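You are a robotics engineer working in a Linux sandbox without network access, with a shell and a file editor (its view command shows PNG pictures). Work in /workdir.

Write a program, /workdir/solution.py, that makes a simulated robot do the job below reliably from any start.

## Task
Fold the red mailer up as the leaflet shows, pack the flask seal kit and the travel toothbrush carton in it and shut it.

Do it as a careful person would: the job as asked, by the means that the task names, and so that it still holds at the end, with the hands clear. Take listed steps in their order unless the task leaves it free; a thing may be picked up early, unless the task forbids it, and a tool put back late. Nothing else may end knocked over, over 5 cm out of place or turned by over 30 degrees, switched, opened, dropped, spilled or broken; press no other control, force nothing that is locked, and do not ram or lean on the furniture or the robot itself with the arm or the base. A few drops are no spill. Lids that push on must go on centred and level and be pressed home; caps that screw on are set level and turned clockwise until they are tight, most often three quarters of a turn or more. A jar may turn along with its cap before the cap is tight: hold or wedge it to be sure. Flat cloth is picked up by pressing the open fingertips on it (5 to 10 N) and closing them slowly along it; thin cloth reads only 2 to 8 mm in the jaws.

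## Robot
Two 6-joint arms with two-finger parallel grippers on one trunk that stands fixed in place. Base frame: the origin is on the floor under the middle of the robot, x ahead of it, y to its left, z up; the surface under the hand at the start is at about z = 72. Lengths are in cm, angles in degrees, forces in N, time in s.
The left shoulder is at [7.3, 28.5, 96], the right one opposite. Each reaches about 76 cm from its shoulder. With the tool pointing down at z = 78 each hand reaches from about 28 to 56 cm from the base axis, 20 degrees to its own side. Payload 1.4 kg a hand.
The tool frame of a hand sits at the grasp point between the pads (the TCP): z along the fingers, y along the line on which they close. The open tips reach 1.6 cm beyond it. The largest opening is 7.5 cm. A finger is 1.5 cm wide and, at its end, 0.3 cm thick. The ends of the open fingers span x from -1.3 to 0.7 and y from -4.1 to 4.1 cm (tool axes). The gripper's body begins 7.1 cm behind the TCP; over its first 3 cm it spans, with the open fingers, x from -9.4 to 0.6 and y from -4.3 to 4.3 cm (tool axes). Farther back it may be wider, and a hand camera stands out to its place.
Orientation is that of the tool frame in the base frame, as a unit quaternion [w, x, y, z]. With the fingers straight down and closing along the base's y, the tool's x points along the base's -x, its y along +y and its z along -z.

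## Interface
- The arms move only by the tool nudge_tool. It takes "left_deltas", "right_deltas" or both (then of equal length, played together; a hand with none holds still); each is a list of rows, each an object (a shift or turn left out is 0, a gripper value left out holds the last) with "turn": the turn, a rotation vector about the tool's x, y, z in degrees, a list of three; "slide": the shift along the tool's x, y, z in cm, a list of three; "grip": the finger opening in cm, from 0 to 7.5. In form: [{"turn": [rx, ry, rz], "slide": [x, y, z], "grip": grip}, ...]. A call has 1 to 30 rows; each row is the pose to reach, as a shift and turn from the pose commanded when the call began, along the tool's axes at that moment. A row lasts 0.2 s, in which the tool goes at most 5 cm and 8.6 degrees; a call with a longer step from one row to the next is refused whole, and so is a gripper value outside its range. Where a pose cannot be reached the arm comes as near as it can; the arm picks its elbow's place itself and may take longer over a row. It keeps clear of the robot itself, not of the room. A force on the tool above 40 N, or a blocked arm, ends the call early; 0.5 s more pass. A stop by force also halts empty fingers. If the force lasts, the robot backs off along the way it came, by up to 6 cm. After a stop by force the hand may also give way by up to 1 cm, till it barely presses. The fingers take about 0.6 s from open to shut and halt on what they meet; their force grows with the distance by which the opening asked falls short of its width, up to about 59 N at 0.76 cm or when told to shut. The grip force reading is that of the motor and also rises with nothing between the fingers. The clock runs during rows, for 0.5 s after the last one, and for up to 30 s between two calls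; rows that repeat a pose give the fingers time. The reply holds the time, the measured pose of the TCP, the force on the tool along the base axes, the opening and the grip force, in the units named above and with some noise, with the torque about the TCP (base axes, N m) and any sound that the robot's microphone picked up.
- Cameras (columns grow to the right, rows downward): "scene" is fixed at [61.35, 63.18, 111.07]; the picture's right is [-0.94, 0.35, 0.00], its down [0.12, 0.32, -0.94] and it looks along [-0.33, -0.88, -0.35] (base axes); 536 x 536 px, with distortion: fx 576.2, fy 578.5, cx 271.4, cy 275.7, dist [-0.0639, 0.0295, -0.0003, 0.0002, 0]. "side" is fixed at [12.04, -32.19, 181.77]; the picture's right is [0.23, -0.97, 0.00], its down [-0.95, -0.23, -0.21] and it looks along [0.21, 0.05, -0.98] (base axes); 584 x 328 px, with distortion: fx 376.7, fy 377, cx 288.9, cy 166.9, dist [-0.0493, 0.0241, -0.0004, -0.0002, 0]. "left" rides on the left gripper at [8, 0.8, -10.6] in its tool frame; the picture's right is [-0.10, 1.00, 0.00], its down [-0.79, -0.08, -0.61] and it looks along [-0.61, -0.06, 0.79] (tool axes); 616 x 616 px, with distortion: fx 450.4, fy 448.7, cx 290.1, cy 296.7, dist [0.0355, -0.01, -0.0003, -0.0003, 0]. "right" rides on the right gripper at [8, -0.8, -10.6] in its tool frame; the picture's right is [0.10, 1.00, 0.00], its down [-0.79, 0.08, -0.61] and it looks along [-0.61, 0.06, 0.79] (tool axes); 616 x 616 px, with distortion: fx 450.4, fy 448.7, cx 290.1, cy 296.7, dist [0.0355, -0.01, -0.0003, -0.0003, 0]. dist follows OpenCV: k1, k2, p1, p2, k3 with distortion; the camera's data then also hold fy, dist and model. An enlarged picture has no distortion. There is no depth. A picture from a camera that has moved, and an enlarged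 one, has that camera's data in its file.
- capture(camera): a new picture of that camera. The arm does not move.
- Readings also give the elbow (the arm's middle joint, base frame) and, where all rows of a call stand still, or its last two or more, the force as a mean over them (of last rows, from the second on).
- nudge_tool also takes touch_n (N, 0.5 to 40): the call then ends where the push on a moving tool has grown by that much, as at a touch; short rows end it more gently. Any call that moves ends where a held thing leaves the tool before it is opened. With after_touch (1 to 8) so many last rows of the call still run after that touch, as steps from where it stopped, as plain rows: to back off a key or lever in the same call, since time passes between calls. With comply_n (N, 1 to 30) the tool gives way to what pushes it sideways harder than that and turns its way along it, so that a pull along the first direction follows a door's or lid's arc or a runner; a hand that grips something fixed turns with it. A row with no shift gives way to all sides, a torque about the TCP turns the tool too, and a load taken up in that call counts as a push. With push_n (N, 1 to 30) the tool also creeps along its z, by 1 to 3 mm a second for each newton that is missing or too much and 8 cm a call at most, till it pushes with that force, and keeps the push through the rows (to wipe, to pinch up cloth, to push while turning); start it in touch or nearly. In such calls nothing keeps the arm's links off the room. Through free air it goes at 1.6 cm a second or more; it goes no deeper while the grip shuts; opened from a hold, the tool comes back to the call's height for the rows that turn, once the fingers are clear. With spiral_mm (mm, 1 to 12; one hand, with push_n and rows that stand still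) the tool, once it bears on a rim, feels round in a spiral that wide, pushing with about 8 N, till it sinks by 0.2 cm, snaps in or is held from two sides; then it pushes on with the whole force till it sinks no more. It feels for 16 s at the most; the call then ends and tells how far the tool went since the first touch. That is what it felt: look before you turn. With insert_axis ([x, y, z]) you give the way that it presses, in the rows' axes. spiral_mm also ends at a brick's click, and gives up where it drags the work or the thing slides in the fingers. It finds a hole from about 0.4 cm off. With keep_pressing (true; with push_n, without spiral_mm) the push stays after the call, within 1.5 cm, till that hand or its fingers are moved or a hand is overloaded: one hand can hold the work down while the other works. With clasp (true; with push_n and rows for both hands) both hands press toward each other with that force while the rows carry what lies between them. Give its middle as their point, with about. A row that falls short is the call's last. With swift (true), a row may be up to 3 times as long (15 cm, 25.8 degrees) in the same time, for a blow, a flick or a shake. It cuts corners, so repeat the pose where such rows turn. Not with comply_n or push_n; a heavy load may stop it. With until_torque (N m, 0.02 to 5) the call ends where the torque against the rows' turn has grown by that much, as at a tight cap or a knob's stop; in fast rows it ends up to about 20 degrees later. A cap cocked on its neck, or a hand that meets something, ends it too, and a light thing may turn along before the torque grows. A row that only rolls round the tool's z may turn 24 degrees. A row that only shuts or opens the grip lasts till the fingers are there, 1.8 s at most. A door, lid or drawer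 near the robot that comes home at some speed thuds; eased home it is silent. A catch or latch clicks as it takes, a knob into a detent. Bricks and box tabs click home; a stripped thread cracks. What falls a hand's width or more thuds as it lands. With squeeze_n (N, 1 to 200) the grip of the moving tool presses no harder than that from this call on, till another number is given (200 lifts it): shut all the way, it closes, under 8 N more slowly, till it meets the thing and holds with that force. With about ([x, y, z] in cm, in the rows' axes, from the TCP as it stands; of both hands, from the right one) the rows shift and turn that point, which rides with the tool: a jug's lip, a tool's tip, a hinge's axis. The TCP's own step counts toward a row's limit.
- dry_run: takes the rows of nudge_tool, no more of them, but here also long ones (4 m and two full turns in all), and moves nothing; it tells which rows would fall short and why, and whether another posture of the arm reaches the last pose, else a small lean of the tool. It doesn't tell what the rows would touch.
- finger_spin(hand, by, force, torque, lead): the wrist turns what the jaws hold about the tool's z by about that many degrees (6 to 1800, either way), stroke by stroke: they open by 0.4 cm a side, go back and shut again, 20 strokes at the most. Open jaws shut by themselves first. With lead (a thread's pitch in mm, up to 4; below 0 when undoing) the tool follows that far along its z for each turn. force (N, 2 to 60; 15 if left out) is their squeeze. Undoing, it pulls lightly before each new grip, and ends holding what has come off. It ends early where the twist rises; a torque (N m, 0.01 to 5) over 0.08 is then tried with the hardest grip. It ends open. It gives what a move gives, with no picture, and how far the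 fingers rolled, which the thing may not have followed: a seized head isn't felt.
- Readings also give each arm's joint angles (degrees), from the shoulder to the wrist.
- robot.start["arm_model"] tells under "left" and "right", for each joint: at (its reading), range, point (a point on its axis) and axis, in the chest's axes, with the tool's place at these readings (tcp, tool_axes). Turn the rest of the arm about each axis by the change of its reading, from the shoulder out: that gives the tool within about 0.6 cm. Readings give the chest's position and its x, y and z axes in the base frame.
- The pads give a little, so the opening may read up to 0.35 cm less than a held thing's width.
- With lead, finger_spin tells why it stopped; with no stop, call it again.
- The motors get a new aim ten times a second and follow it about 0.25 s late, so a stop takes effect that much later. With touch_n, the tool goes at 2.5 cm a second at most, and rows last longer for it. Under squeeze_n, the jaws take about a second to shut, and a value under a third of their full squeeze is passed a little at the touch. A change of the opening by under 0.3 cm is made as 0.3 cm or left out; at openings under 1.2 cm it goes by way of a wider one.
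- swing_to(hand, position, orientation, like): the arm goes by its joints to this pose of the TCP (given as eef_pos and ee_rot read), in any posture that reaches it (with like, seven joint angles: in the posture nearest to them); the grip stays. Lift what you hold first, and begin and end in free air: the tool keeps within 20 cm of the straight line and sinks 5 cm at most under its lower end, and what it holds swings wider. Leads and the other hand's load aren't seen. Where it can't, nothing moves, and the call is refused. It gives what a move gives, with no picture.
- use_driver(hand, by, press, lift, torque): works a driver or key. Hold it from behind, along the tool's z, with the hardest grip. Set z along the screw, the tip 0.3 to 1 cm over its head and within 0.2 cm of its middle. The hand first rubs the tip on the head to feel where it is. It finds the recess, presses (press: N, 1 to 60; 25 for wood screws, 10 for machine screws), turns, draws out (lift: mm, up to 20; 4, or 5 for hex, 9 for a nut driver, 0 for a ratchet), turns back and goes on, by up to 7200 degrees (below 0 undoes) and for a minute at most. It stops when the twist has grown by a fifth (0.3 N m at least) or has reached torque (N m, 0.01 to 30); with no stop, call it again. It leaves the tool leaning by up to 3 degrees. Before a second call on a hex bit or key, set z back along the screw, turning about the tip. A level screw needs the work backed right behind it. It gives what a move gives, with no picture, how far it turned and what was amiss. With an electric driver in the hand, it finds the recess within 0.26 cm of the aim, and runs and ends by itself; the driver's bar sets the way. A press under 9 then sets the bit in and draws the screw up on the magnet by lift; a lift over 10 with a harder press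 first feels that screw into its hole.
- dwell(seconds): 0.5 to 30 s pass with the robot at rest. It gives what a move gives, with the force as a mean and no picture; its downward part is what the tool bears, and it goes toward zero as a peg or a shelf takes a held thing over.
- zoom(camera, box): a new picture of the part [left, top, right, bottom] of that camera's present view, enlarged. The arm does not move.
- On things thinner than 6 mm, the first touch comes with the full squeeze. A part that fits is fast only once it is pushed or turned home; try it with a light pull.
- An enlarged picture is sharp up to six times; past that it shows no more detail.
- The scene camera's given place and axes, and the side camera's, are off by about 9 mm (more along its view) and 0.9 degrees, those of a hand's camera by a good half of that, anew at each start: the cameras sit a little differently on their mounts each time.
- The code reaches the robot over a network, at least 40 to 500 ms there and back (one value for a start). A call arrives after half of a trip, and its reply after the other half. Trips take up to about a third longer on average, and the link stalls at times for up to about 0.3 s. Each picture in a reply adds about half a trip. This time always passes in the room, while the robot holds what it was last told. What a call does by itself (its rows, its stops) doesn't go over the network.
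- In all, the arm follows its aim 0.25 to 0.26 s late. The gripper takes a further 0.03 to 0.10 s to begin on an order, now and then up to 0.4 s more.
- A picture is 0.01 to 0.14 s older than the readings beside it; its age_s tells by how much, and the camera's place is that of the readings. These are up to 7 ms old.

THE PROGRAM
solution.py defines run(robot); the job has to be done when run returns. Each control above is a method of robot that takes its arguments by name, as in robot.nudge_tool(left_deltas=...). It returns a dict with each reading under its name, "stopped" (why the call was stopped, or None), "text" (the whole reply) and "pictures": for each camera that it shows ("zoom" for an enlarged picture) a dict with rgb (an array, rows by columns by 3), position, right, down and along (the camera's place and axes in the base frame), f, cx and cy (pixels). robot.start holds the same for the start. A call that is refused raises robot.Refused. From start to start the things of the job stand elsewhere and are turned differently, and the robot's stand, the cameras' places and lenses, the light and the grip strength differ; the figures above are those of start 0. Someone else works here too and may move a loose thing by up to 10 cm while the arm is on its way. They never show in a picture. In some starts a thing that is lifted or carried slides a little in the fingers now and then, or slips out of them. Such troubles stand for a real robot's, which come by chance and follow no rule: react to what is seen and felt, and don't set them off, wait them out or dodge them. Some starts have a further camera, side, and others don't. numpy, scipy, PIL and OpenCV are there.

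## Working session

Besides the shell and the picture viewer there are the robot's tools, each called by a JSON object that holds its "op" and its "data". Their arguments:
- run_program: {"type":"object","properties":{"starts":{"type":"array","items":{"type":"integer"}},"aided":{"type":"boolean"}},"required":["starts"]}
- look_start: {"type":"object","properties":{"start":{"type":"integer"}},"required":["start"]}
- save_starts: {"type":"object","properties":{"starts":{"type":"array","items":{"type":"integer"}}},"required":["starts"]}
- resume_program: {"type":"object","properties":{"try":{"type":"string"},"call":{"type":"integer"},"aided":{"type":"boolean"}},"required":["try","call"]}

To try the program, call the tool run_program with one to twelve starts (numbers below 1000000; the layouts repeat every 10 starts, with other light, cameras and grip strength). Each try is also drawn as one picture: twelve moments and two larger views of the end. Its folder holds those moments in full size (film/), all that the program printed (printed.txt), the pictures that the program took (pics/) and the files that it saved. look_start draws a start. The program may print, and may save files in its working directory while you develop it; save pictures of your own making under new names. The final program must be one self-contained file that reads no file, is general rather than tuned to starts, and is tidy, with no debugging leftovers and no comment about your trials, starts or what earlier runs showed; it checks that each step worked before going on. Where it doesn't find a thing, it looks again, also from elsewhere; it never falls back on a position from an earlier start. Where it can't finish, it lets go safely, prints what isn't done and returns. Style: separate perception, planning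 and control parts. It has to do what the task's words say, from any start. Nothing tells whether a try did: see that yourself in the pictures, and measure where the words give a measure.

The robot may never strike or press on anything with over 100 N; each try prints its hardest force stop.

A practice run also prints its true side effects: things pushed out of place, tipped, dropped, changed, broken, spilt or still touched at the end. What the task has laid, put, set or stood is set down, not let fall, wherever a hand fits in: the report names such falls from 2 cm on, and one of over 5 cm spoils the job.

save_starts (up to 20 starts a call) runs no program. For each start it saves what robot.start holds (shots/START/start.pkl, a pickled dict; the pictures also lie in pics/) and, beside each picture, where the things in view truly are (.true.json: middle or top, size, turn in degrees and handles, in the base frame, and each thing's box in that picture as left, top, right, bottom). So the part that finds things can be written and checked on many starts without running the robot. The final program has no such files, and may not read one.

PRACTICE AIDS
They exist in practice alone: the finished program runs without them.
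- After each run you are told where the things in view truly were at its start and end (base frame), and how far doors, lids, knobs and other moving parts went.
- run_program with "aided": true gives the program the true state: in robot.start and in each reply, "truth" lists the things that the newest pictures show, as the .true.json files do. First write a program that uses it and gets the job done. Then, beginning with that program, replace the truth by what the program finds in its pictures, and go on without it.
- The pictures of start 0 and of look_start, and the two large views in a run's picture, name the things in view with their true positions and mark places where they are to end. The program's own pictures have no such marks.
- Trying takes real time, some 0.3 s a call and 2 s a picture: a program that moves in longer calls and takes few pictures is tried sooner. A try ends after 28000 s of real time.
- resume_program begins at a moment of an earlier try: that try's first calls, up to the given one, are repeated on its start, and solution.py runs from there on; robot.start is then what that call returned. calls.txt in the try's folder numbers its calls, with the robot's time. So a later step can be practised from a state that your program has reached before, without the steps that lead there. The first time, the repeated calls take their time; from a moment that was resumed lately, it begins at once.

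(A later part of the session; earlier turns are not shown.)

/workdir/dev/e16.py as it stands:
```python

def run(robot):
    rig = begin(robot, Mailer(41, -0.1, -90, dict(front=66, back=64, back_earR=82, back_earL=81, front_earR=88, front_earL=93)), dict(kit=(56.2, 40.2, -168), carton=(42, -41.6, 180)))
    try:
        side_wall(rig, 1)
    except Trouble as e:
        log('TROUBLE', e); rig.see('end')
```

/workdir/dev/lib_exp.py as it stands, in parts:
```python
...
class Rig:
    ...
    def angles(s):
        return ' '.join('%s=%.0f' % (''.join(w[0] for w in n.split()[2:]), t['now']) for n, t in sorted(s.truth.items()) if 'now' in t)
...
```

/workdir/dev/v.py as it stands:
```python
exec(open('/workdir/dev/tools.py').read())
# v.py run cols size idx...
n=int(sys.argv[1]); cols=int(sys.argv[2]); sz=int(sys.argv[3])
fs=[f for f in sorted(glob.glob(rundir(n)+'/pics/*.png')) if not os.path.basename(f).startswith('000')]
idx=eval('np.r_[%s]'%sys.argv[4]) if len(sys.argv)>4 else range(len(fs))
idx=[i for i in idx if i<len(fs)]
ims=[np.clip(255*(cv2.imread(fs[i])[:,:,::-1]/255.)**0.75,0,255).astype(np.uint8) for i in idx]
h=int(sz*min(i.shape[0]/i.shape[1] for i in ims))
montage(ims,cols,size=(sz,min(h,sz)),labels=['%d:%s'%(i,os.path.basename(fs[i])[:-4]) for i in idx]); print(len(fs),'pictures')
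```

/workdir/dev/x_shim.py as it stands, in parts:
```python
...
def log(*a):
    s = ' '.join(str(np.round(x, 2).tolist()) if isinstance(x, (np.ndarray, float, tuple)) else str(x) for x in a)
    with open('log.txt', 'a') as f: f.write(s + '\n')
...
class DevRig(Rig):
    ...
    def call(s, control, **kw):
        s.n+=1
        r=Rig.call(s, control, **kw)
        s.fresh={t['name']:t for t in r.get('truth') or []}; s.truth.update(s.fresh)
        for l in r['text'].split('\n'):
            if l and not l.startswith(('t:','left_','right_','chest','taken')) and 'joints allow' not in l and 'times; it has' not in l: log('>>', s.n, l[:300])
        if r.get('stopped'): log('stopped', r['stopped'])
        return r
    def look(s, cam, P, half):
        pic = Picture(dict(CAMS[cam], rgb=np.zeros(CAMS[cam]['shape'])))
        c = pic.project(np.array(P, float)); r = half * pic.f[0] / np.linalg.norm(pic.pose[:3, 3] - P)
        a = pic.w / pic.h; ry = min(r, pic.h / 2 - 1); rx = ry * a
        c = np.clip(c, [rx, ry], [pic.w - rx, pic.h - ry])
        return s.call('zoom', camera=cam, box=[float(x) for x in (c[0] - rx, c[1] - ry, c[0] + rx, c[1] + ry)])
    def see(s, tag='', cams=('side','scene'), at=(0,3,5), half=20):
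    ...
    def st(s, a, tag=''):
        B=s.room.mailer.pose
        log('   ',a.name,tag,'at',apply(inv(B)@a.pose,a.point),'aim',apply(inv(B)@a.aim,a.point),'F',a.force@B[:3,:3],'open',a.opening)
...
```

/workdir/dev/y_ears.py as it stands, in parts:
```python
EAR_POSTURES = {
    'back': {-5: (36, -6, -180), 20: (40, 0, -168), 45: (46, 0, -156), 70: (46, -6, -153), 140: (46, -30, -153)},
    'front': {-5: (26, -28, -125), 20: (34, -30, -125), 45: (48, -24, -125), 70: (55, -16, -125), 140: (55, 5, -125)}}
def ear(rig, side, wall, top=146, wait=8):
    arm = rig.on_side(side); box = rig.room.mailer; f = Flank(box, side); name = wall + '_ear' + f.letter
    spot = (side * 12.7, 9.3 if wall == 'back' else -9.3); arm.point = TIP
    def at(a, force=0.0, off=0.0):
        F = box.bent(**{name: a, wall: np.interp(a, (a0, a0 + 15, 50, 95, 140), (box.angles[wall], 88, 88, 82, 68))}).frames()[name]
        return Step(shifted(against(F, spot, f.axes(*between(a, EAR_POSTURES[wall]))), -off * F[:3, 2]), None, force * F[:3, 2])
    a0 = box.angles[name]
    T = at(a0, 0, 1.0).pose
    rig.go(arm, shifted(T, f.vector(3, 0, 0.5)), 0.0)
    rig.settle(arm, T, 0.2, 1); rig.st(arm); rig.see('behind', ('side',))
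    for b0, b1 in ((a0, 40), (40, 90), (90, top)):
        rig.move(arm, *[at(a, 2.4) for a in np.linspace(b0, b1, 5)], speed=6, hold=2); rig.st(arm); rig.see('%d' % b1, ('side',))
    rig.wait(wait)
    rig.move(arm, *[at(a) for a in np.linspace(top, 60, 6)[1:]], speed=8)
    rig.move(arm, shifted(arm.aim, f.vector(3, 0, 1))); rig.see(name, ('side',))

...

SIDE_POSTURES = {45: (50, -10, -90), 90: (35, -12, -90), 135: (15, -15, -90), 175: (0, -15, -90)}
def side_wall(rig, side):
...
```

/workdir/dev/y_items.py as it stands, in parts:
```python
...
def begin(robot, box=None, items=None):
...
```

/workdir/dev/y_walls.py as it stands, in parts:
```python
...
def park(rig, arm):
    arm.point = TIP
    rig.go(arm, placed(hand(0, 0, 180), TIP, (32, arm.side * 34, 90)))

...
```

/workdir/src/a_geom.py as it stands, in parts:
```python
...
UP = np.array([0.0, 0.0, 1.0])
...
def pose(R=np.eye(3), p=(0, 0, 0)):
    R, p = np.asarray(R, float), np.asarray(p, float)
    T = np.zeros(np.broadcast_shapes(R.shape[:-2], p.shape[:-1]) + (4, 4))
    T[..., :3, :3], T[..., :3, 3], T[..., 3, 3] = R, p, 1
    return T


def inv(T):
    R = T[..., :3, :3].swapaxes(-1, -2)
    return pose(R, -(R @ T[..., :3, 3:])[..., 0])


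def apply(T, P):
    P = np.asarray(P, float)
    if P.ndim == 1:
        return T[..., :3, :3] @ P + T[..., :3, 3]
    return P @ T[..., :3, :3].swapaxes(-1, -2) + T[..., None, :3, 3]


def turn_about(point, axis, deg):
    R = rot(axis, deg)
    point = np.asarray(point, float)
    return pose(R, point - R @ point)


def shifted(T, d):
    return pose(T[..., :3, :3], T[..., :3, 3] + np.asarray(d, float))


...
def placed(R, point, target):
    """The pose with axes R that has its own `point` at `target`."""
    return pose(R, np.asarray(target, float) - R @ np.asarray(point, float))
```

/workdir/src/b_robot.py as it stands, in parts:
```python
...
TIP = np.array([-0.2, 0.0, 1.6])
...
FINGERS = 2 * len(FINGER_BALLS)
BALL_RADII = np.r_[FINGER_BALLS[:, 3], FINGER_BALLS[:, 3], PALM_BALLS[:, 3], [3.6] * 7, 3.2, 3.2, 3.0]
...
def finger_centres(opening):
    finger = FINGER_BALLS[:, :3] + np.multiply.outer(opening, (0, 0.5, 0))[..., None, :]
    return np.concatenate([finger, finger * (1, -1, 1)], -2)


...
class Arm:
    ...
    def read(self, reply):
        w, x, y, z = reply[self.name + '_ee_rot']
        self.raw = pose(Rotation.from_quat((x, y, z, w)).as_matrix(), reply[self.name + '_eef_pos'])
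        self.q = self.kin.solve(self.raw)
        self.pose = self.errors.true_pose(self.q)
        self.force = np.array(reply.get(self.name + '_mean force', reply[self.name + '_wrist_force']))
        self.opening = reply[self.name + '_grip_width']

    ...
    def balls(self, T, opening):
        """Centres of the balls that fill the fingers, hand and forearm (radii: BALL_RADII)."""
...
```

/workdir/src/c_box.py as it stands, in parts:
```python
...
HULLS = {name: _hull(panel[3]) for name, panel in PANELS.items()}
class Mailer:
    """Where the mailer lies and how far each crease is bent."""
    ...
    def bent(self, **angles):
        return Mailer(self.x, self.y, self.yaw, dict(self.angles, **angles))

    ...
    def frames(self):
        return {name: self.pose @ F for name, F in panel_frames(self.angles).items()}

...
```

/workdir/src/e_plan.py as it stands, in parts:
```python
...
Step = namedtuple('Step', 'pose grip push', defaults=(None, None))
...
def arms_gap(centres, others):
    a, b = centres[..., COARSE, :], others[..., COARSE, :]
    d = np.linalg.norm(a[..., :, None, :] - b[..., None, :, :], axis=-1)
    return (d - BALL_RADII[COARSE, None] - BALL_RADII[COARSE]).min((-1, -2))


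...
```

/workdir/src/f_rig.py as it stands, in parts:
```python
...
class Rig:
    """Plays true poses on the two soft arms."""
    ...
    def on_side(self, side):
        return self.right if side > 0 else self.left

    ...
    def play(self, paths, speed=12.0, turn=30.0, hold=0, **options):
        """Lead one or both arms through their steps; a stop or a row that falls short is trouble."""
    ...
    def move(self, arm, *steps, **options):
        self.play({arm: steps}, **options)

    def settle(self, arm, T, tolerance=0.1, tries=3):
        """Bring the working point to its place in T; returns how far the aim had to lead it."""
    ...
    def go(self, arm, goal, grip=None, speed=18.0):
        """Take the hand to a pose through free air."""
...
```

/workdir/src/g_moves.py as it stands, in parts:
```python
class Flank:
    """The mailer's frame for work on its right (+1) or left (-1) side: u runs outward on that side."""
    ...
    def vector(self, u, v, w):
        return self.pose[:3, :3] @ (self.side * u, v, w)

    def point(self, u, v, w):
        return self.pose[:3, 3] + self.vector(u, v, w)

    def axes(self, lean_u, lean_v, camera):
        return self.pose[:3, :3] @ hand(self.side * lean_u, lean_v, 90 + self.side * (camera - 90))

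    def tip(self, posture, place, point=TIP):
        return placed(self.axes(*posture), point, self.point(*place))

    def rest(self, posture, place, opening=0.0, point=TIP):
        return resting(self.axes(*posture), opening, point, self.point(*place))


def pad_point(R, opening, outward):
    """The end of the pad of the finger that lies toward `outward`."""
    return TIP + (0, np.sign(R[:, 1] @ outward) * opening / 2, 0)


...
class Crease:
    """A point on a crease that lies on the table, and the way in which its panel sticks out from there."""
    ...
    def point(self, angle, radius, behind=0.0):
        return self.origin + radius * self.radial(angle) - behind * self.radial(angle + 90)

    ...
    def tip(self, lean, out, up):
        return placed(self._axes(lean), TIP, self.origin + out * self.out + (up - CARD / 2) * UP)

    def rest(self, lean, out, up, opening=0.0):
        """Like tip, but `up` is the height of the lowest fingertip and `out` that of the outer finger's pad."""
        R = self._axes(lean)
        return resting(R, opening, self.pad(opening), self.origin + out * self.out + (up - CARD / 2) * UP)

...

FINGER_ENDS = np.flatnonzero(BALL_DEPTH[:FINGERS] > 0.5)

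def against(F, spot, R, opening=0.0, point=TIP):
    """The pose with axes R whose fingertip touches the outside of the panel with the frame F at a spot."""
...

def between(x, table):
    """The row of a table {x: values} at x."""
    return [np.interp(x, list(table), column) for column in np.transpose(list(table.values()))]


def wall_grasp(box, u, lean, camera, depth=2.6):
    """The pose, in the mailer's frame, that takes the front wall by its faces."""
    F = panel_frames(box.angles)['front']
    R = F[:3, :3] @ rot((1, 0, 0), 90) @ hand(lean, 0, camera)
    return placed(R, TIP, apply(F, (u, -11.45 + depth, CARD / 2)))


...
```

```bash
cd /workdir; python3 - <<'EOF'
s=open('/workdir/src/g_moves.py').read()
a=s.index("FINGER_ENDS ="); b=s.index("def between")
s=s[:a]+'''def against(box, panel, spot, R, opening=0.0, point=TIP):
    """The pose with axes R that has `point` over a spot of a panel and the fingers just touching its outside."""
    F = box.frames()[panel]
    T = placed(R, point, apply(F, (*spot, 0)))
    P, radii = apply(inv(F) @ T, finger_centres(opening)), BALL_RADII[:FINGERS]
    normals, offsets = HULLS[panel]
    beside = np.maximum((P[:, :2] @ normals.T - offsets).max(1), 0)
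    over = beside < radii
    return shifted(T, -(P[over, 2] + np.sqrt(radii[over] ** 2 - beside[over] ** 2)).max() * F[:3, 2])


'''+s[b:]
open('/workdir/src/g_moves.py','w').write(s)
EOF
cat > /tmp/t1.py <<'EOF'
exec(open('/workdir/dev/t_dp2.py').read())
box=Mailer(41,0,-90,dict(front=86,back=64,back_earR=82,front_earR=85)); f=Flank(box,1)
G=box.pose@wall_grasp(box,-3.5,-15,180); other=(L,G,0.3)
for p in ((55,-10,-170),(60,-15,-160),(64,-20,-160),(64,-20,-130),(70,-20,-160),(60,-25,-180)):
  for a in (62,92):
    b=box.bent(back=a); T=against(b,'wingR',(11.5,16.8),f.axes(*p)); chk(str(p),R,T,0,b,other,n=3)
EOF
python3 /tmp/t1.py
```

```text
(55, -10, -170) m  24 q[ 2 57 84 22 36 90] | zone2:-3.1(arm) wingR:0.0(f4) lid:3.6(f1) | tip wingR:1.5 lid:3.1 | arms 12.9
(55, -10, -170) m  24 q[  2  42 106  14  36  91] | wingR:-0.0(f4) zone2:3.3(arm) lid:3.4(f1) | tip wingR:1.0 lid:2.7 | arms 10.9
(60, -15, -160) m  20 q[ 1 56 90  8 32 86] | zone2:-2.0(arm) wingR:0.0(f3) lid:3.5(f1) | tip wingR:1.2 lid:2.9 | arms 13.0
(60, -15, -160) m  20 q[  1  43 111   0  32  86] | wingR:0.0(f3) lid:3.5(f1) flap:3.9(f1) | tip wingR:0.9 lid:2.7 | arms 11.8
(64, -20, -160) m  17 q[  1  56  97 -10  29  92] | zone2:-0.4(arm) wingR:0.0(f3) lid:3.6(f1) | tip wingR:1.2 lid:2.9 | arms 13.5
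(64, -20, -160) m  17 q[  1  44 116 -17  29  93] | wingR:0.0(f3) lid:3.5(f1) flap:4.0(f1) | tip wingR:1.0 lid:2.8 | arms 12.5
(64, -20, -130) m  17 q[ 1 56 93 -5 29 63] | zone2:-1.6(arm) wingR:-0.0(f3) lid:3.5(f1) | tip wingR:1.0 lid:2.8 | arms 14.9
(64, -20, -130) m  17 q[  1  43 112 -12  29  63] | wingR:-0.0(f3) lid:3.5(f1) flap:4.0(f1) | tip wingR:0.8 lid:2.8 | arms 12.5
(70, -20, -160) m  11 q[  0  60  97 -19  23  98] | wingR:0.0(f3) zone2:0.0(arm) table:3.2(palm) | tip wingR:1.0 lid:2.9 | arms 14.8
(70, -20, -160) m  11 q[  0  48 116 -26  23  98] | wingR:-0.0(f3) lid:3.6(f1) flap:4.1(f1) | tip wingR:1.0 lid:2.9 | arms 12.6
(60, -25, -180) m   4 q[  1  55 104 -20  34 114] | wingR:0.0(f4) zone2:1.9(arm) table:3.6(f7) | tip wingR:2.0 lid:3.4 | arms 12.9
(60, -25, -180) m   4 q[  2  42 122 -26  34 114] | wingR:0.0(f4) lid:3.7(f1) flap:4.1(f1) | tip wingR:1.8 lid:3.2 | arms 11.3
```

```bash
cd /workdir; cat > /tmp/t1.py <<'EOF'
exec(open('/workdir/dev/t_dp2.py').read())
box=Mailer(41,0,-90,dict(front=86,back=64,back_earR=82,front_earR=85)); f=Flank(box,-1)
G=box.pose@wall_grasp(box,3.5,15,0); other=(R,G,0.3)
for p in ((15,-20,0),(25,-10,0),(35,-10,0),(35,0,0)):
  for a in (60,93):
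    b=box.bent(back=a); Rr=f.axes(*p); T=against(b,'flap',(-4,24.6),Rr,7,pad_point(Rr,7,f.vector(0,1,0))); 
    if a<70: T=shifted(T,f.vector(0,1.5,0)); chk('pre',L,shifted(T,4.5*UP),7,b,other,n=3)
    chk(str(p),L,T,7,b,other,n=3)
EOF
python3 /tmp/t1.py
```

```text
pre        m -47 q[ 26  76 -21 101  85 -63] | flap:0.0(f7) wingL:3.7(f7) lid:4.9(f7) | tip flap:6.9 lid:7.6 | arms 12.8
(15, -20, 0) m -39 q[ 26  80 -13  88  85 -63] | flap:0.5(palm) lid:3.0(f7) wingL:3.9(palm) | tip table:7.6 lid:9.2 | arms 10.1
(15, -20, 0) m  39 q[ 33  40  66  49  88 -57] | flap:-0.0(f5) lid:3.4(f1) wingL:3.6(f5) | tip flap:3.0 lid:3.4 | arms 0.6
pre        m -70 q[ 21  75 -44 129  71 -65] | flap:1.5(f7) wingL:5.2(f5) lid:6.4(f5) | tip flap:6.6 lid:7.7 | arms 14.8
(25, -10, 0) m -61 q[ 21  80 -35 116  71 -65] | flap:1.3(f7) wingL:4.0(f7) lid:4.5(f7) | tip table:8.5 flap:8.9 | arms 13.8
(25, -10, 0) m  32 q[ 28  41  62  56  73 -59] | flap:-0.0(f4) wingL:3.4(f3) lid:3.4(f1) | tip flap:1.5 lid:2.8 | arms 0.9
pre        m -57 q[ 19  76 -31 113  61 -65] | flap:1.9(f7) wingL:5.6(f5) lid:6.4(f5) | tip flap:6.9 lid:8.0 | arms 15.5
(35, -10, 0) m -50 q[ 19  81 -24 100  61 -65] | flap:1.5(f7) wingL:4.1(f7) lid:4.7(f7) | tip table:8.3 flap:9.1 | arms 14.1
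(35, -10, 0) m  43 q[ 25  36  73  45  63 -59] | flap:-0.0(f4) wingL:3.3(f3) lid:3.3(f1) | tip flap:1.5 lid:2.7 | arms 1.3
pre        m -86 q[ 18  75 -60 153  57 -69] | flap:2.1(f5) wingL:5.8(f2) lid:6.7(f2) | tip flap:4.7 wingL:6.3 | arms 15.5
(35, 0, 0) m -77 q[ 18  79 -51 140  57 -69] | flap:1.5(f7) wingL:4.6(f5) lid:5.0(f7) | tip flap:6.9 lid:7.1 | arms 15.4
(35, 0, 0) m  24 q[ 23  44  56  64  58 -62] | flap:0.0(f3) wingL:3.3(f1) lid:4.2(f1) | tip flap:0.5 lid:3.4 | arms 1.9
```

```bash
cd /workdir; python3 - <<'EOF'
s=open('/workdir/dev/y_ears.py').read()
s=s.replace("""        F = box.bent(**{name: a, wall: np.interp(a, (a0, a0 + 15, 50, 95, 140), (box.angles[wall], 88, 88, 82, 68))}).frames()[name]
        return Step(shifted(against(F, spot, f.axes(*between(a, EAR_POSTURES[wall]))), -off * F[:3, 2]), None, force * F[:3, 2])
""","""        b = box.bent(**{name: a, wall: np.interp(a, (a0, a0 + 15, 50, 95, 140), (box.angles[wall], 86, 86, 81, 66))})
        return pushing(b, name, spot, f.axes(*between(a, EAR_POSTURES[wall])), force, off)
""")
s=s.replace("def ear(","""def pushing(box, panel, spot, R, force=0.0, off=0.0):
    n = box.frames()[panel][:3, 2]
    return Step(shifted(against(box, panel, spot, R), -off * n), None, force * n)
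def ear(""")
s=s[:s.index("SIDE_POSTURES")]
open('/workdir/dev/y_ears.py','w').write(s)
EOF
cat > dev/y_side.py <<'EOF'

def grip_front(rig, arm, grasp):
    box = rig.room.mailer; arm.point = TIP; T = box.pose @ grasp
    rig.go(arm, shifted(T, -4.5 * T[:3, 2]), 3.5)
    rig.settle(arm, T, 0.2, 1)
    rig.move(arm, Step(arm.aim, 0.0), hold=3, squeeze_n=30); rig.st(arm, 'gripped')
    return inv(box.frames()['front']) @ arm.aim

def right_back(rig, side, top=94):
    arm = rig.on_side(side); box = rig.room.mailer; f = Flank(box, side); arm.point = TIP
    def at(a, force=0.0, off=0.0): return pushing(box.bent(back=a), 'wing' + f.letter, (side * 11.5, 16.8), f.axes(60, -15, -160), force, off)
    a0 = box.angles['back']; T = at(a0, 0, 1.2).pose
    rig.go(arm, shifted(T, f.vector(4, 0, 1)), 0.0)
    rig.move(arm, T, *[at(a, 1) for a in np.linspace(a0, top, 4)], speed=7, hold=2); rig.st(arm); rig.see('pushed', ('side',))
    T = at(76).pose
    rig.move(arm, at(76), shifted(T, f.vector(5, 0, 1))); rig.see('righted', ('side',))

SIDE_POSTURES = {45: (50, -10, -90), 90: (35, -12, -90), 135: (15, -15, -90), 175: (0, -15, -90)}
def side_wall(rig, side):
    arm, holder = rig.on_side(side), rig.on_side(-side); park(rig, arm)
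    box = rig.room.mailer
    held = grip_front(rig, holder, wall_grasp(box, -3.5 * side, -15 * side, 90 + 90 * side))
    def holding(wall, force, move=np.eye(4)): return Step(move @ box.bent(front=wall).frames()['front'] @ held, None, -force * UP)
    rig.move(holder, holding(box.angles['front'], 6), holding(86, 12), speed=5, hold=2); rig.st(holder); rig.see('held', ('side',))
    if box.angles['back'] < 76: right_back(rig, side)
    f = Flank(rig.room.mailer, side); k = f.letter
    c = Crease(f, (9.84, -2.4), (1, 0), -90, -10); arm.point = TIP
    rig.go(arm, c.rest(50, 15.5, 2), 0.0)
    lead = rig.settle(arm, c.rest(50, 14.8, 0.5), 0.2, 1)
    rig.move(holder, holding(84, 0), holding(82, 0, shifted(turn_about(f.point(-23, 0, 0), f.vector(0, -side, 0), 3), 0.6 * UP)), speed=5, hold=2); rig.see('lifted', ('side', arm.name))
    rig.move(arm, *[shifted(c.rest(50, r, 0.3), lead) for r in (13.5, 10.6)], speed=5, hold=1); rig.st(arm)
    rig.move(holder, holding(84, 3), holding(86, 12), speed=5, hold=2); rig.st(holder)
    box = rig.see('under', ('side',)); f = Flank(box, side)
    def at(a):
        total = max(a - 90, 0)
        b = box.bent(**{'outer' + k: min(a, 90), 'top' + k: 0.6 * total, 'inner' + k: 0.4 * total}); F = b.frames()['inner' + k]
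        R = f.axes(*between(a, SIDE_POSTURES)); opening = np.interp(a, (125, 170), (0, 7.4))
        T = against(b, 'inner' + k, (side * 20.4, -2.4), R, opening, pad_point(R, opening, f.vector(-1, 0, 0)))
        return Step(T, opening, np.interp(a, (80, 100), (1.5, 3.3)) * F[:3, 2] + np.interp(a, (90, 130), (0, 1.5)) * side * F[:3, 0])
    for a0, a1 in ((15, 50), (50, 90), (90, 130), (130, 175)):
        rig.move(arm, *map(at, np.linspace(a0, a1, 6)), speed=6, hold=2); rig.st(arm); rig.see('a%d' % a1, ('side', arm.name))
    def over(w, opening): return Step(f.tip((0, -15, -90), (9.65, -2.4, w)), opening, -3 * UP)
    rig.move(arm, over(5, 7.4), speed=5, hold=2); rig.st(arm); rig.see('w5', ('side', arm.name))
    rig.move(arm, over(3, 6.0), speed=5, hold=2); rig.st(arm); rig.see('w3', ('side', arm.name))
    rig.move(arm, over(3, 2.5), speed=5, hold=3); rig.st(arm); rig.see('2.5', ('side', arm.name))
    rig.move(arm, Step(arm.aim, 0.0, (0, 0, 0)), hold=5, squeeze_n=25); rig.st(arm); rig.see('pinched', ('side', arm.name))
    rig.move(arm, Step(arm.aim, 3.0), hold=3, squeeze_n=200); rig.st(arm); rig.see('open', ('side', arm.name))
    rig.move(arm, shifted(arm.aim, -7 * arm.aim[:3, 2]))
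    rig.move(holder, Step(holder.aim, None, (0, 0, 0)), hold=1); rig.move(holder, Step(holder.aim, 3.0), hold=2, squeeze_n=200)
    rig.move(holder, shifted(holder.aim, -5 * holder.aim[:3, 2])); rig.see('side done')
EOF
sed -i 's/side_wall(rig, 1)/side_wall(rig, -1)/' dev/e16.py
dev/mk2.sh dev/y_items.py dev/y_drag.py dev/y_walls.py dev/y_ears.py dev/y_side.py dev/e16.py && python3 dev/mock2.py 4 2500 | cut -c1-120
```

```text
   item kit [56.2, 40.2, 72.9] -168.0 0 [7.5, 5.2, 1.8]
   item carton [52.6, -21.5, 72.9] -156.0 0 [12.5, 3.2, 1.8]
    right gripped at [3.59, -6.8, 3.75] aim [3.59, -6.76, 3.61] F [-0.1, 0.1, -0.6] open 0.0
    right  at [5.95, -8.17, 1.08] aim [3.59, -5.47, 3.95] F [-0.1, 0.1, -0.6] open 0.0
#10 held box 41.0 -0.1 -90 
    left  at [-11.27, 5.71, 11.89] aim [-11.5, 6.07, 11.87] F [0.2, -0.3, -0.1] open 0.0
#13 pushed box 41.0 -0.1 -90 
#15 righted box 41.0 -0.1 -90 
#21 lifted box 41.0 -0.1 -90 
    left  at [-20.51, -2.13, 0.92] aim [-20.56, -2.18, 0.81] F [0.2, -0.3, -0.1] open 0.0
    right  at [5.95, -8.17, 1.08] aim [3.59, -5.47, 3.95] F [-0.1, 0.1, -0.6] open 0.0
#24 under box 41.0 -0.1 -90 
    left  at [-16.64, -2.43, 8.36] aim [-17.13, -2.4, 7.8] F [0.2, -0.3, -0.1] open 0.0
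#27 a50 box 41.0 -0.1 -90 
    left  at [-9.3, -2.31, 11.45] aim [-10.2, -2.4, 10.69] F [0.2, -0.3, -0.1] open 0.0
#30 a90 box 41.0 -0.1 -90 
    left  at [-6.4, -2.41, 10.07] aim [-7.9, -2.38, 9.89] F [0.2, -0.3, -0.1] open 0.82
#33 a130 box 41.0 -0.1 -90 
    left  at [-8.78, -2.72, 6.69] aim [-9.46, -2.4, 7.43] F [0.2, -0.3, -0.1] open 7.4
#36 a175 box 41.0 -0.1 -90 
    left  at [-10.28, -2.99, 3.93] aim [-9.65, -2.4, 5.0] F [0.2, -0.3, -0.1] open 7.4
#39 w5 box 41.0 -0.1 -90 
    left  at [-10.24, -3.05, 1.95] aim [-9.65, -2.4, 3.0] F [0.2, -0.3, -0.1] open 6.0
#42 w3 box 41.0 -0.1 -90 
    left  at [-10.24, -3.05, 1.95] aim [-9.65, -2.4, 3.0] F [0.2, -0.3, -0.1] open 2.5
#45 2.5 box 41.0 -0.1 -90 
    left  at [-9.88, -2.53, 2.62] aim [-9.65, -2.4, 3.0] F [0.2, -0.3, -0.1] open 0.0
#48 pinched box 41.0 -0.1 -90 
    left  at [-9.88, -2.53, 2.62] aim [-9.65, -2.4, 3.0] F [0.2, -0.3, -0.1] open 3.0
#51 open box 41.0 -0.1 -90 
#57 side done box 41.0 -0.1 -90 

ok 57 calls 73 s robot 1 s cpu
```

{"op": "resume_program", "data": {"try": "043_start4", "call": 196, "aided": true}}

```text
start 4: the program ran to its end; ended at 470 s after 55 calls; force stops 0; side effects: none; picture: runs/046_start4/film.png
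truly, at the start (base frame, cm): red mailer middle [45.6, 6.1, 72.1], turned -102.0 degrees; flask seal kit middle [56.2, 40.2, 72.9], turned -168.0 degrees; red mailer inside top [46.0, 6.0, 72.3], turned -102.0 degrees; travel toothbrush carton middle [52.6, -21.5, 72.9], turned -156.0 degrees; red mailer right inner wall middle [41.3, -13.3, 72.1], turned to -0.0 degrees (shut 90.0, open 0.0); red mailer right wall top middle [42.0, -10.0, 72.1], turned to -0.0 degrees (shut 90.0, open 0.0); red mailer left inner wall middle [49.9, 25.5, 72.1], turned to -0.0 degrees (shut 90.0, open 0.0)
truly, at the end (base frame, cm): red mailer middle [41.1, -0.8, 72.1], turned -90.0 degrees; flask seal kit middle [56.2, 40.2, 72.9], turned -168.0 degrees; red mailer inside top [41.5, -0.8, 72.3], turned -90.0 degrees; travel toothbrush carton middle [42.0, -41.6, 72.9], turned -180.0 degrees; red mailer left wall top middle [41.2, 8.7, 78.6], turned to 69.5 degrees (shut 90.0, open 0.0); red mailer left front ear middle [38.1, 8.7, 75.3], turned to 89.5 degrees (shut 90.0, open 0.0); red mailer front wall middle [35.7, -0.7, 75.3], turned to 86.2 degrees (shut 90.0, open 0.0); red mailer right front ear middle [37.9, -10.3, 75.3], turned to 88.3 degrees (shut 90.0, open 0.0); red mailer left inner wall middle [41.2, 8.3, 75.6], turned to 108.9 degrees (shut 90.0, open 0.0); red mailer left outer wall middle [41.2, 9.1, 75.3], turned to 89.8 degrees (shut 90.0, open 0.0); red mailer left back ear middle [44.5, 8.7, 75.5], turned to 89.5 degrees (shut 90.0, open 0.0); red mailer left lid wing middle [47.9, 10.2, 83.3], turned to 1.3 degrees (shut 90.0, open 0.0); red mailer right back ear middle [44.4, -10.6, 75.5], turned to 81.9 degrees (shut 90.0, open 0.0); red mailer lid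 middle [47.9, -0.8, 83.3], turned to 0.8 degrees (shut 90.0, open 0.0); red mailer back wall middle [46.7, -0.8, 75.3], turned to 81.4 degrees (shut 90.0, open 0.0); red mailer right outer wall middle [41.0, -13.8, 72.2], turned to 0.6 degrees (shut 90.0, open 0.0)
truly, parts that move: red mailer right inner wall turns from 90 (shut) to 0 (open) degrees: -0 at the start, -0 to -0 on the way, -0 at the end; red mailer right wall top turns from 90 (shut) to 0 (open) degrees: -0 at the start, -0 to -0 on the way, 0 at the end; red mailer left inner wall turns from 90 (shut) to 0 (open) degrees: -0 at the start, -0 to 109.7 on the way, 108.9 at the end; red mailer right front ear turns from 90 (shut) to 0 (open) degrees: 88.4 at the start, 88.3 to 88.4 on the way, 88.3 at the end; red mailer left front ear turns from 90 (shut) to 0 (open) degrees: 92.6 at the start, 89.5 to 92.7 on the way, 89.5 at the end; red mailer left wall top turns from 90 (shut) to 0 (open) degrees: -0 at the start, -0 to 84 on the way, 69.5 at the end; red mailer left outer wall turns from 90 (shut) to 0 (open) degrees: 0 at the start, 0 to 90.5 on the way, 89.8 at the end; red mailer front wall turns from 90 (shut) to 0 (open) degrees: 66.4 at the start, 66 to 86.7 on the way, 86.2 at the end
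```

```bash
cd /workdir; dev/lg | grep -v item | sed 's/ beR=82//; s/ feR=8[89]//'
```

```text
    right gripped at [3.36, -6.57, 3.48] aim [3.5, -6.65, 3.51] F [1.36, -1.33, 1.07] open 0.26
    right  at [3.41, -5.63, 3.57] aim [3.5, -5.41, 3.82] F [2.31, -3.45, 11.24] open 0.26
#8 held box 41.1 -0.1 -90 back=65 beL=81 front=86 feL=93
    left  at [-11.43, 5.91, 11.68] aim [-11.5, 6.1, 11.87] F [-1.01, 4.72, -2.27] open 0.0
   tilt 1 [41.1, -0.1, 72.2]
#11 pushed box 41.1 -0.1 -90 back=93 beL=81 front=87 feL=93 wingL=4
#13 righted box 41.1 -0.1 -90 back=85 beL=81 front=86 feL=93 wingL=1
   tilt 7 [40.8, -0.6, 73.1]
#19 lifted box 40.8 -0.6 -90 back=83 front=76 feL=93 outerR=2
    left  at [-21.37, -1.67, 0.48] aim [-21.04, -1.95, 0.63] F [-2.5, 2.2, -0.9] open 0.0
    right  at [3.84, -5.64, 3.56] aim [3.0, -5.21, 3.82] F [1.87, -2.18, 12.87] open 0.26
#22 under box 40.9 -1.2 -91 back=83 beL=81 front=86 feL=93 innerL=2 outerL=5 topL=3
    left  at [-16.98, -2.44, 7.94] aim [-17.13, -2.4, 7.8] F [-2.31, 3.37, -1.85] open 0.0
#25 a50 box 41.0 -1.3 -91 back=83 beL=81 front=86 feL=93 innerL=7 outerL=42 topL=10 wingL=1
    left  at [-9.75, -2.45, 11.0] aim [-10.3, -2.5, 10.69] F [-1.57, -0.93, -0.63] open 0.0
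#28 a90 box 41.0 -1.3 -91 back=81 beL=88 front=86 feL=93 innerL=6 outerL=86 topL=8 wingL=1
    left  at [-6.96, -2.38, 10.33] aim [-8.0, -2.49, 9.89] F [-3.16, -3.8, 1.44] open 0.79
#31 a130 box 41.0 -1.3 -91 back=81 beL=91 front=86 feL=93 innerL=14 outerL=90 topL=30 wingL=1
    left  at [-9.2, -2.22, 8.38] aim [-9.56, -2.5, 7.43] F [-7.11, -2.81, 7.84] open 7.41
#34 a175 box 41.0 -1.4 -91 back=81 beL=90 front=86 feL=93 innerL=11 outerL=90 topL=59 wingL=1
    left  at [-10.08, -2.25, 4.87] aim [-9.85, -2.5, 5.0] F [-2.3, -1.41, 4.36] open 7.45
#37 w5 box 41.0 -1.5 -91 back=81 beL=89 front=86 feL=93 innerL=43 outerL=88 topL=84 wingL=1
    left  at [-9.56, -2.24, 2.77] aim [-9.95, -2.51, 3.0] F [0.55, 0.78, 3.31] open 5.95
#40 w3 box 41.0 -1.5 -91 back=81 beL=89 front=86 feL=91 innerL=64 outerL=88 topL=83 wingL=1
    left  at [-9.17, -2.23, 2.65] aim [-9.95, -2.51, 3.0] F [1.69, 0.79, 1.46] open 2.47
#43 2.5 box 41.0 -1.4 -91 back=81 beL=89 front=86 feL=90 innerL=79 outerL=89 topL=83 wingL=1
    left  at [-9.52, -2.24, 2.67] aim [-9.85, -2.5, 3.0] F [1.53, 1.64, -1.19] open 0.88
#46 pinched box 41.0 -1.4 -91 back=81 beL=90 front=86 feL=90 innerL=110 outerL=90 topL=70 wingL=1
    left  at [-9.73, -2.49, 2.64] aim [-9.85, -2.5, 3.0] F [-0.14, 0.15, 0.3] open 2.98
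#49 open box 41.0 -1.4 -91 back=81 beL=90 front=86 feL=90 innerL=109 outerL=90 topL=70 wingL=1
#55 side done box 41.1 -0.8 -90 back=81 beL=90 front=86 feL=90 innerL=109 outerL=90 topL=70 wingL=1
```

```bash
cd /workdir; tail -4 runs/046*/calls.txt; python3 - <<'EOF'
s=open('/workdir/dev/x_shim.py').read()
s=s.replace("        if r.get('stopped'):","        for k in r:\n            if 'sound' in k or 'heard' in k or 'click' in str(r[k] if k!='pictures' else ''): log('sound',s.n,k,str(r[k])[-200:])\n        if r.get('stopped'):")
open('/workdir/dev/x_shim.py','w').write(s)
EOF
cat > dev/e16.py <<'EOF'

def run(robot):
    rig = begin(robot, Mailer(41.1, -0.8, -90, dict(front=86, back=81, back_earR=82, back_earL=90, front_earR=88, front_earL=90, outerL=90, topL=70, innerL=109)), dict(kit=(56.2, 40.2, -168), carton=(42, -41.6, 180)))
    try:
        side_wall(rig, 1)
    except Trouble as e:
        log('TROUBLE', e); rig.see('end')
EOF
dev/mk2.sh dev/y_items.py dev/y_drag.py dev/y_walls.py dev/y_ears.py dev/y_side.py dev/e16.py && python3 dev/mock2.py 4 10
```

```text
248 468.9 s nudge_tool
249 470.1 s nudge_tool
250 470.1 s zoom
251 470.2 s zoom
-0.8 -90 

ok 51 calls 61 s robot 0 s cpu
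```

{"op": "resume_program", "data": {"try": "046_start4", "call": 249, "aided": true}}

```text
start 4: the program ran to its end; ended at 508 s after 29 calls; force stops 0; side effects: spares mailer front is still touched; spares mailer right inner is still touched; picture: runs/047_start4/film.png
truly, at the start (base frame, cm): red mailer middle [45.6, 6.1, 72.1], turned -102.0 degrees; flask seal kit middle [56.2, 40.2, 72.9], turned -168.0 degrees; red mailer inside top [46.0, 6.0, 72.3], turned -102.0 degrees; travel toothbrush carton middle [52.6, -21.5, 72.9], turned -156.0 degrees; red mailer right inner wall middle [41.3, -13.3, 72.1], turned to -0.0 degrees (shut 90.0, open 0.0); red mailer right wall top middle [42.0, -10.0, 72.1], turned to -0.0 degrees (shut 90.0, open 0.0); red mailer left inner wall middle [49.9, 25.5, 72.1], turned to -0.0 degrees (shut 90.0, open 0.0)
truly, at the end (base frame, cm): red mailer middle [41.0, 0.7, 72.2], turned -88.0 degrees; flask seal kit middle [56.2, 40.2, 72.9], turned -168.0 degrees; red mailer inside top [41.4, 0.7, 72.3], turned -88.0 degrees; travel toothbrush carton middle [42.0, -41.6, 72.9], turned -180.0 degrees; red mailer right inner wall middle [41.2, -6.1, 80.6], turned to 13.3 degrees (shut 90.0, open 0.0); red mailer front wall middle [35.7, 0.5, 75.3], turned to 85.9 degrees (shut 90.0, open 0.0); red mailer right wall top middle [41.3, -8.9, 78.7], turned to 43.5 degrees (shut 90.0, open 0.0); red mailer left front ear middle [37.7, 10.1, 75.4], turned to 89.4 degrees (shut 90.0, open 0.0); red mailer right front ear middle [38.2, -8.9, 75.3], turned to 90.2 degrees (shut 90.0, open 0.0); red mailer right outer wall middle [41.3, -9.1, 75.3], turned to 90.4 degrees (shut 90.0, open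 0.0); red mailer left inner wall middle [40.7, 11.5, 78.9], turned to 63.1 degrees (shut 90.0, open 0.0); red mailer left outer wall middle [40.7, 12.5, 74.7], turned to 50.9 degrees (shut 90.0, open 0.0); red mailer right back ear middle [44.7, -8.7, 75.5], turned to 90.1 degrees (shut 90.0, open 0.0); red mailer right lid wing middle [48.3, -10.2, 83.3], turned to 0.0 degrees (shut 90.0, open 0.0); red mailer left back ear middle [44.2, 10.6, 75.6], turned to 80.6 degrees (shut 90.0, open 0.0); red mailer left wall top middle [40.7, 14.4, 77.5], turned to 45.0 degrees (shut 90.0, open 0.0)
truly, parts that move: red mailer right inner wall turns from 90 (shut) to 0 (open) degrees: -0 at the start, -0 to 14.1 on the way, 13.3 at the end; red mailer right wall top turns from 90 (shut) to 0 (open) degrees: -0 at the start, -0 to 43.5 on the way, 43.5 at the end; red mailer left inner wall turns from 90 (shut) to 0 (open) degrees: -0 at the start, -0 to 109.7 on the way, 63.1 at the end; red mailer right front ear turns from 90 (shut) to 0 (open) degrees: 88.4 at the start, 88.3 to 90.2 on the way, 90.2 at the end; red mailer left front ear turns from 90 (shut) to 0 (open) degrees: 92.6 at the start, 89.4 to 92.7 on the way, 89.4 at the end; red mailer left wall top turns from 90 (shut) to 0 (open) degrees: -0 at the start, -0 to 84 on the way, 45 at the end; red mailer left outer wall turns from 90 (shut) to 0 (open) degrees: 0 at the start, 0 to 90.5 on the way, 50.9 at the end; red mailer front wall turns from 90 (shut) to 0 (open) degrees: 66.4 at the start, 66 to 86.7 on the way, 85.9 at the end
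```

```bash
cd /workdir; dev/lg | grep -v item | grep -v ' at ' | sed 's/ [a-z]*L=[0-9]*//g'; tail -4 runs/047*/calls.txt; python3 dev/v.py 47 4 380 '10,12,14,16,18,20,22,24'
```

```text
#8 held box 41.3 -0.7 -90 back=81 beR=82 front=86 feR=88
   tilt 7 [40.9, -0.5, 73.1]
#14 lifted box 40.9 -0.5 -90 back=81 front=76 feR=88
#17 under box 40.9 0.5 -89 back=81 front=86 feR=88 innerR=2 outerR=4 topR=3
#20 a50 box 40.9 0.6 -88 back=81 beR=82 front=86 feR=88 innerR=8 outerR=40 topR=14
#23 a90 box 40.9 0.6 -88 beR=88 front=86 feR=89 innerR=7 outerR=85 topR=13
#26 a130 box 40.9 0.6 -88 beR=90 front=86 feR=90 innerR=14 outerR=90 topR=32
>> 27 stops so far: 1
>> 27 stopped in row 4 (right hand): the arm was blocked (arm near the other arm); the commanded pose is now the measured one
stopped stopped in row 4 (right hand): the arm was blocked (arm near the other arm); the commanded pose is now the measured one
TROUBLE the move ended early: stopped in row 4 (right hand): the arm was blocked (arm near the other arm); the commanded pose is now the measured one
#29 end box 41.0 0.7 -88 beR=90 front=86 feR=90 innerR=13 outerR=90 topR=44
275 506.4 s capture
276 507.6 s nudge_tool
277 507.7 s zoom
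278 507.7 s zoom
12 pictures
```

View /tmp/a.png

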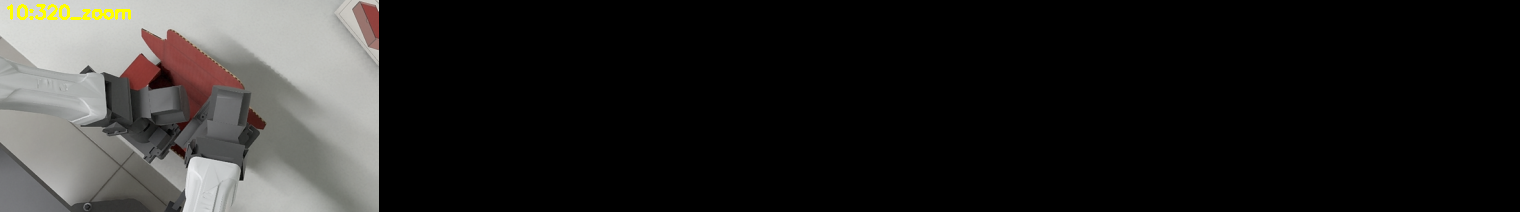

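```bash
cd /workdir; dev/lg | grep '^#' | sed 's/ [a-z]*R=[0-9]*//g' | head -5; python3 dev/v.py 46 3 500 '19,21,23'; grep -c . runs/046*/printed.txt; cat runs/046*/printed.txt | head
```

```text
#8 held box 41.3 -0.7 -90 back=81 beL=81 front=86 feL=89 innerL=63 outerL=51 topL=45 wingL=1
#14 lifted box 40.9 -0.5 -90 back=81 beL=81 front=76 feL=89 innerL=63 outerL=51 topL=45
#17 under box 40.9 0.5 -89 back=81 beL=81 front=86 feL=89 innerL=63 outerL=51 topL=45
#20 a50 box 40.9 0.6 -88 back=81 beL=81 front=86 feL=89 innerL=63 outerL=51 topL=45
#23 a90 box 40.9 0.6 -88 beL=81 front=86 feL=89 innerL=63 outerL=51 topL=45
26 pictures
0
```

View /tmp/a.png

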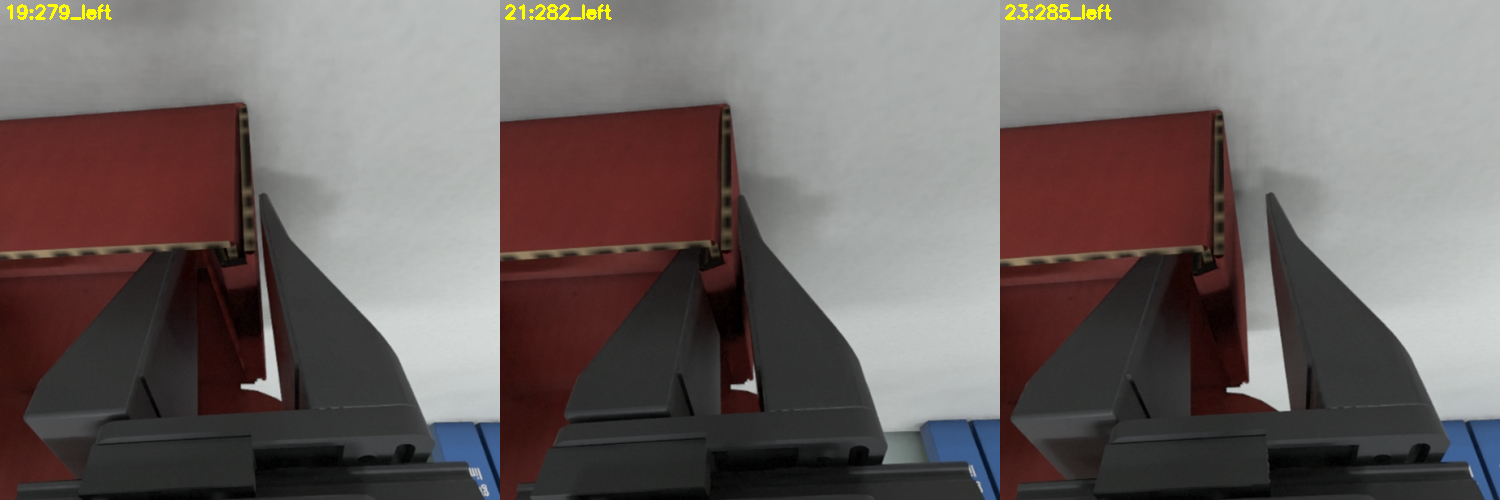

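View /workdir/runs/046_start4/film.png

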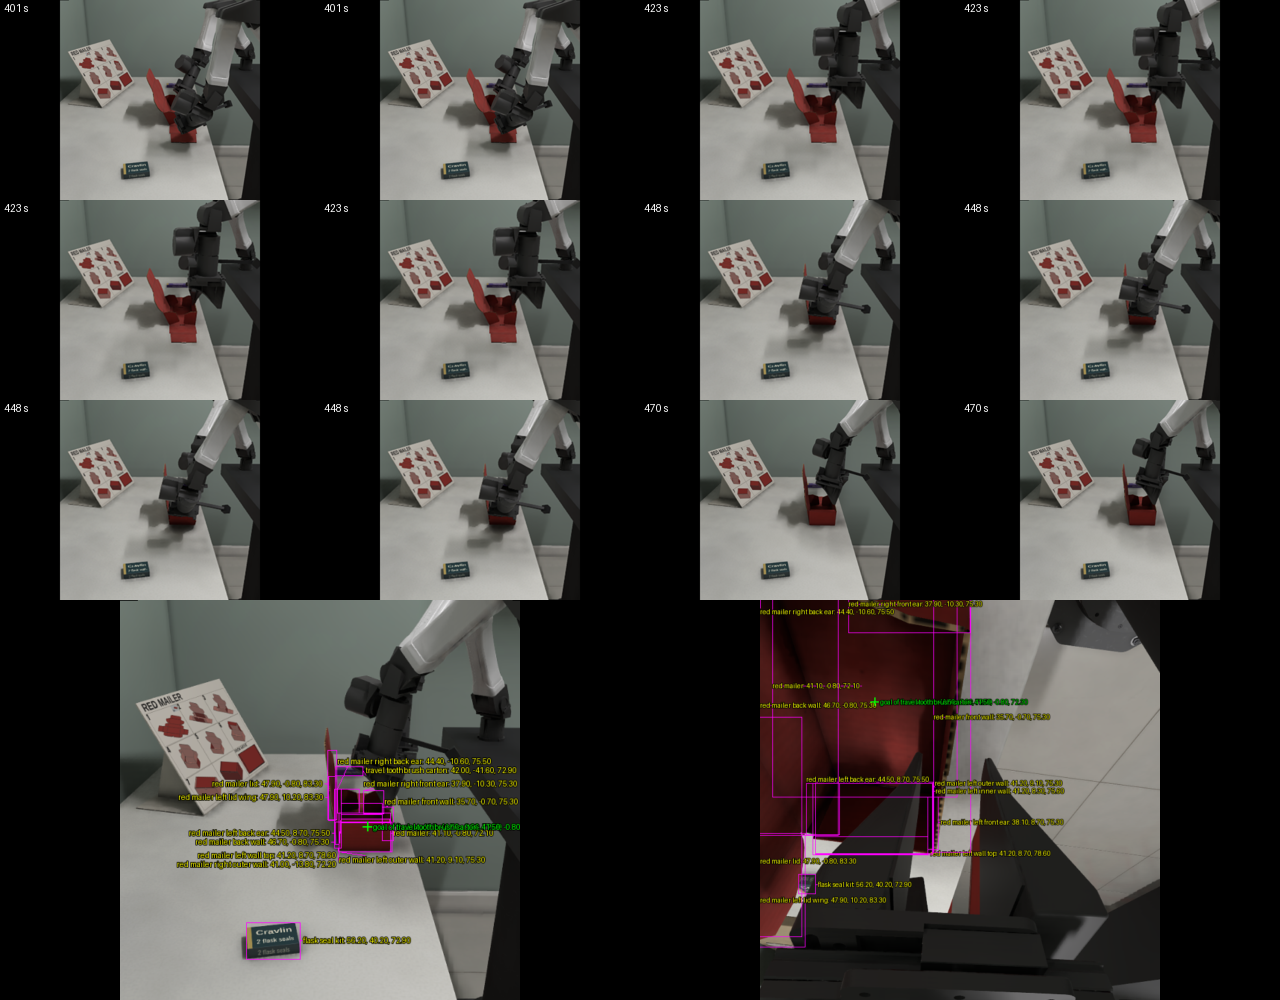

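```bash
cd /workdir; cat > /tmp/t1.py <<'EOF'
exec(open('/workdir/dev/t_dp2.py').read())
box=Mailer(41,0,-90,dict(front=86,back=81,back_earR=82,front_earR=85,back_earL=90,front_earL=90,outerL=90,topL=90,innerL=90)); f=Flank(box,1)
for u,lean in ((-3.5,-15),(-5,-20),(-5,-30),(-4,-30),(-3,-35)):
    G=box.pose@wall_grasp(box,u,lean,180); chk('grip %s %s'%(u,lean),L,G,3.5,box)
    for post,pl,op in (((10,-15,-90),(7.8,-2.4,9.5),3),((0,-15,-90),(9.5,-2.4,7.4),7.4),((0,-15,-90),(9.6,-2.4,2),1)):
        print('     ',arms_gap(R.balls(f.tip(post,pl),op),L.balls(G,.3)))
EOF
python3 /tmp/t1.py
```

```text
grip -3.5 -15 m  64 q[ 42  35 108  24  82 -47] | front:1.6(f1) innerL:4.0(f4) topL:4.0(f4) front_earL:4.3(f4) | tip front:1.6 table:3.6 
      1.9797917860986578
      0.18644798844831412
      0.07029079350098133
grip -5 -20 m  60 q[ 39  31 115  18  77 -50] | front:1.6(f1) innerL:2.2(f4) topL:2.3(f4) front_earL:2.6(f4) | tip front:1.6 innerL:3.1 
      4.199348185445659
      2.064426895096523
      2.7627314320829655
grip -5 -30 m  53 q[ 35  29 122   8  68 -52] | innerL:1.5(f4) topL:1.6(f4) front:1.6(f2) front_earL:1.9(f4) | tip front:1.6 innerL:3.0 
      5.741260225684309
      3.637369021226808
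      5.9213446365653954
grip -4 -30 m  54 q[ 36  30 121   8  68 -51] | front:1.6(f2) innerL:2.5(f4) topL:2.5(f5) front_earL:2.8(f4) | tip front:1.6 table:3.4 
      4.760056520845659
      2.6533956467480446
      4.9559647432473195
grip -3 -35 m  52 q[ 35  30 123   2  64 -50] | front:1.6(f1) innerL:2.8(f5) topL:2.9(f5) front_earL:3.1(f7) | tip front:1.6 table:3.4 
      4.632888390581966
      2.541083655896923
      4.928340350302175
```

```bash
cd /workdir; python3 - <<'EOF'
s=open('/workdir/dev/y_side.py').read()
s=s.replace("wall_grasp(box, -3.5 * side, -15 * side,","wall_grasp(box, -4.3 * side, -32 * side,")
a=s.index("    rig.move(arm, over(5, 7.4)"); b=s.index("    rig.move(arm, Step(arm.aim, 3.0), hold=3, squeeze_n=200); rig.st(arm)")
s=s[:a]+"""    rig.move(arm, over(5, 7.4), over(3.8, 6.0), over(3.8, 2.5), speed=5, hold=3); rig.st(arm); rig.see('2.5', ('side',))
    rig.move(arm, Step(arm.aim, 0.0, (0, 0, 0)), hold=5, squeeze_n=20); rig.st(arm); rig.see('pinched', ('side',))
    for w, F in ((3.3, 8), (2.8, 16), (2.3, 22)):
        rig.move(arm, over(w, None)._replace(push=-F * UP), speed=3, hold=2); rig.st(arm); rig.see('down', ('side',))
    rig.move(arm, Step(arm.pose, None, (0, 0, 0)), hold=1)
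"""+s[b:]
s=s.replace("""    for a0, a1 in ((15, 50), (50, 90), (90, 130), (130, 175)):
        rig.move(arm, *map(at, np.linspace(a0, a1, 6)), speed=6, hold=2); rig.st(arm); rig.see('a%d' % a1, ('side', arm.name))""","""    for a0, a1 in ((15, 90), (90, 175)):
        rig.move(arm, *map(at, np.linspace(a0, a1, 9)), speed=6, hold=2); rig.st(arm); rig.see('a%d' % a1, ('side',))""")
open('/workdir/dev/y_side.py','w').write(s)
s=open('/workdir/dev/x_shim.py').read()
s=s.replace("    def look(s,","""    def play(s, paths, **kw):
        Rig.play(s, paths, **kw)
        g = arms_gap(*[a.balls(a.aim, a.opening) for a in s.arms])
        if g < 2: log('   !! arms gap', float(g))
    def look(s,""")
open('/workdir/dev/x_shim.py','w').write(s)
EOF
cat > dev/e16.py <<'EOF'

def run(robot):
    rig = begin(robot, Mailer(41, -0.1, -90, dict(front=66, back=64, back_earR=82, back_earL=81, front_earR=88, front_earL=93)), dict(kit=(56.2, 40.2, -168), carton=(42, -41.6, 180)))
    try:
        side_wall(rig, -1); side_wall(rig, 1)
    except Trouble as e:
        log('TROUBLE', e); rig.see('end')
EOF
dev/mk2.sh dev/y_items.py dev/y_drag.py dev/y_walls.py dev/y_ears.py dev/y_side.py dev/e16.py && python3 dev/mock2.py 4 100000 | grep '!!\|TROU\|ok\|mock'
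```

```text
ok 92 calls 142 s robot 1 s cpu
```

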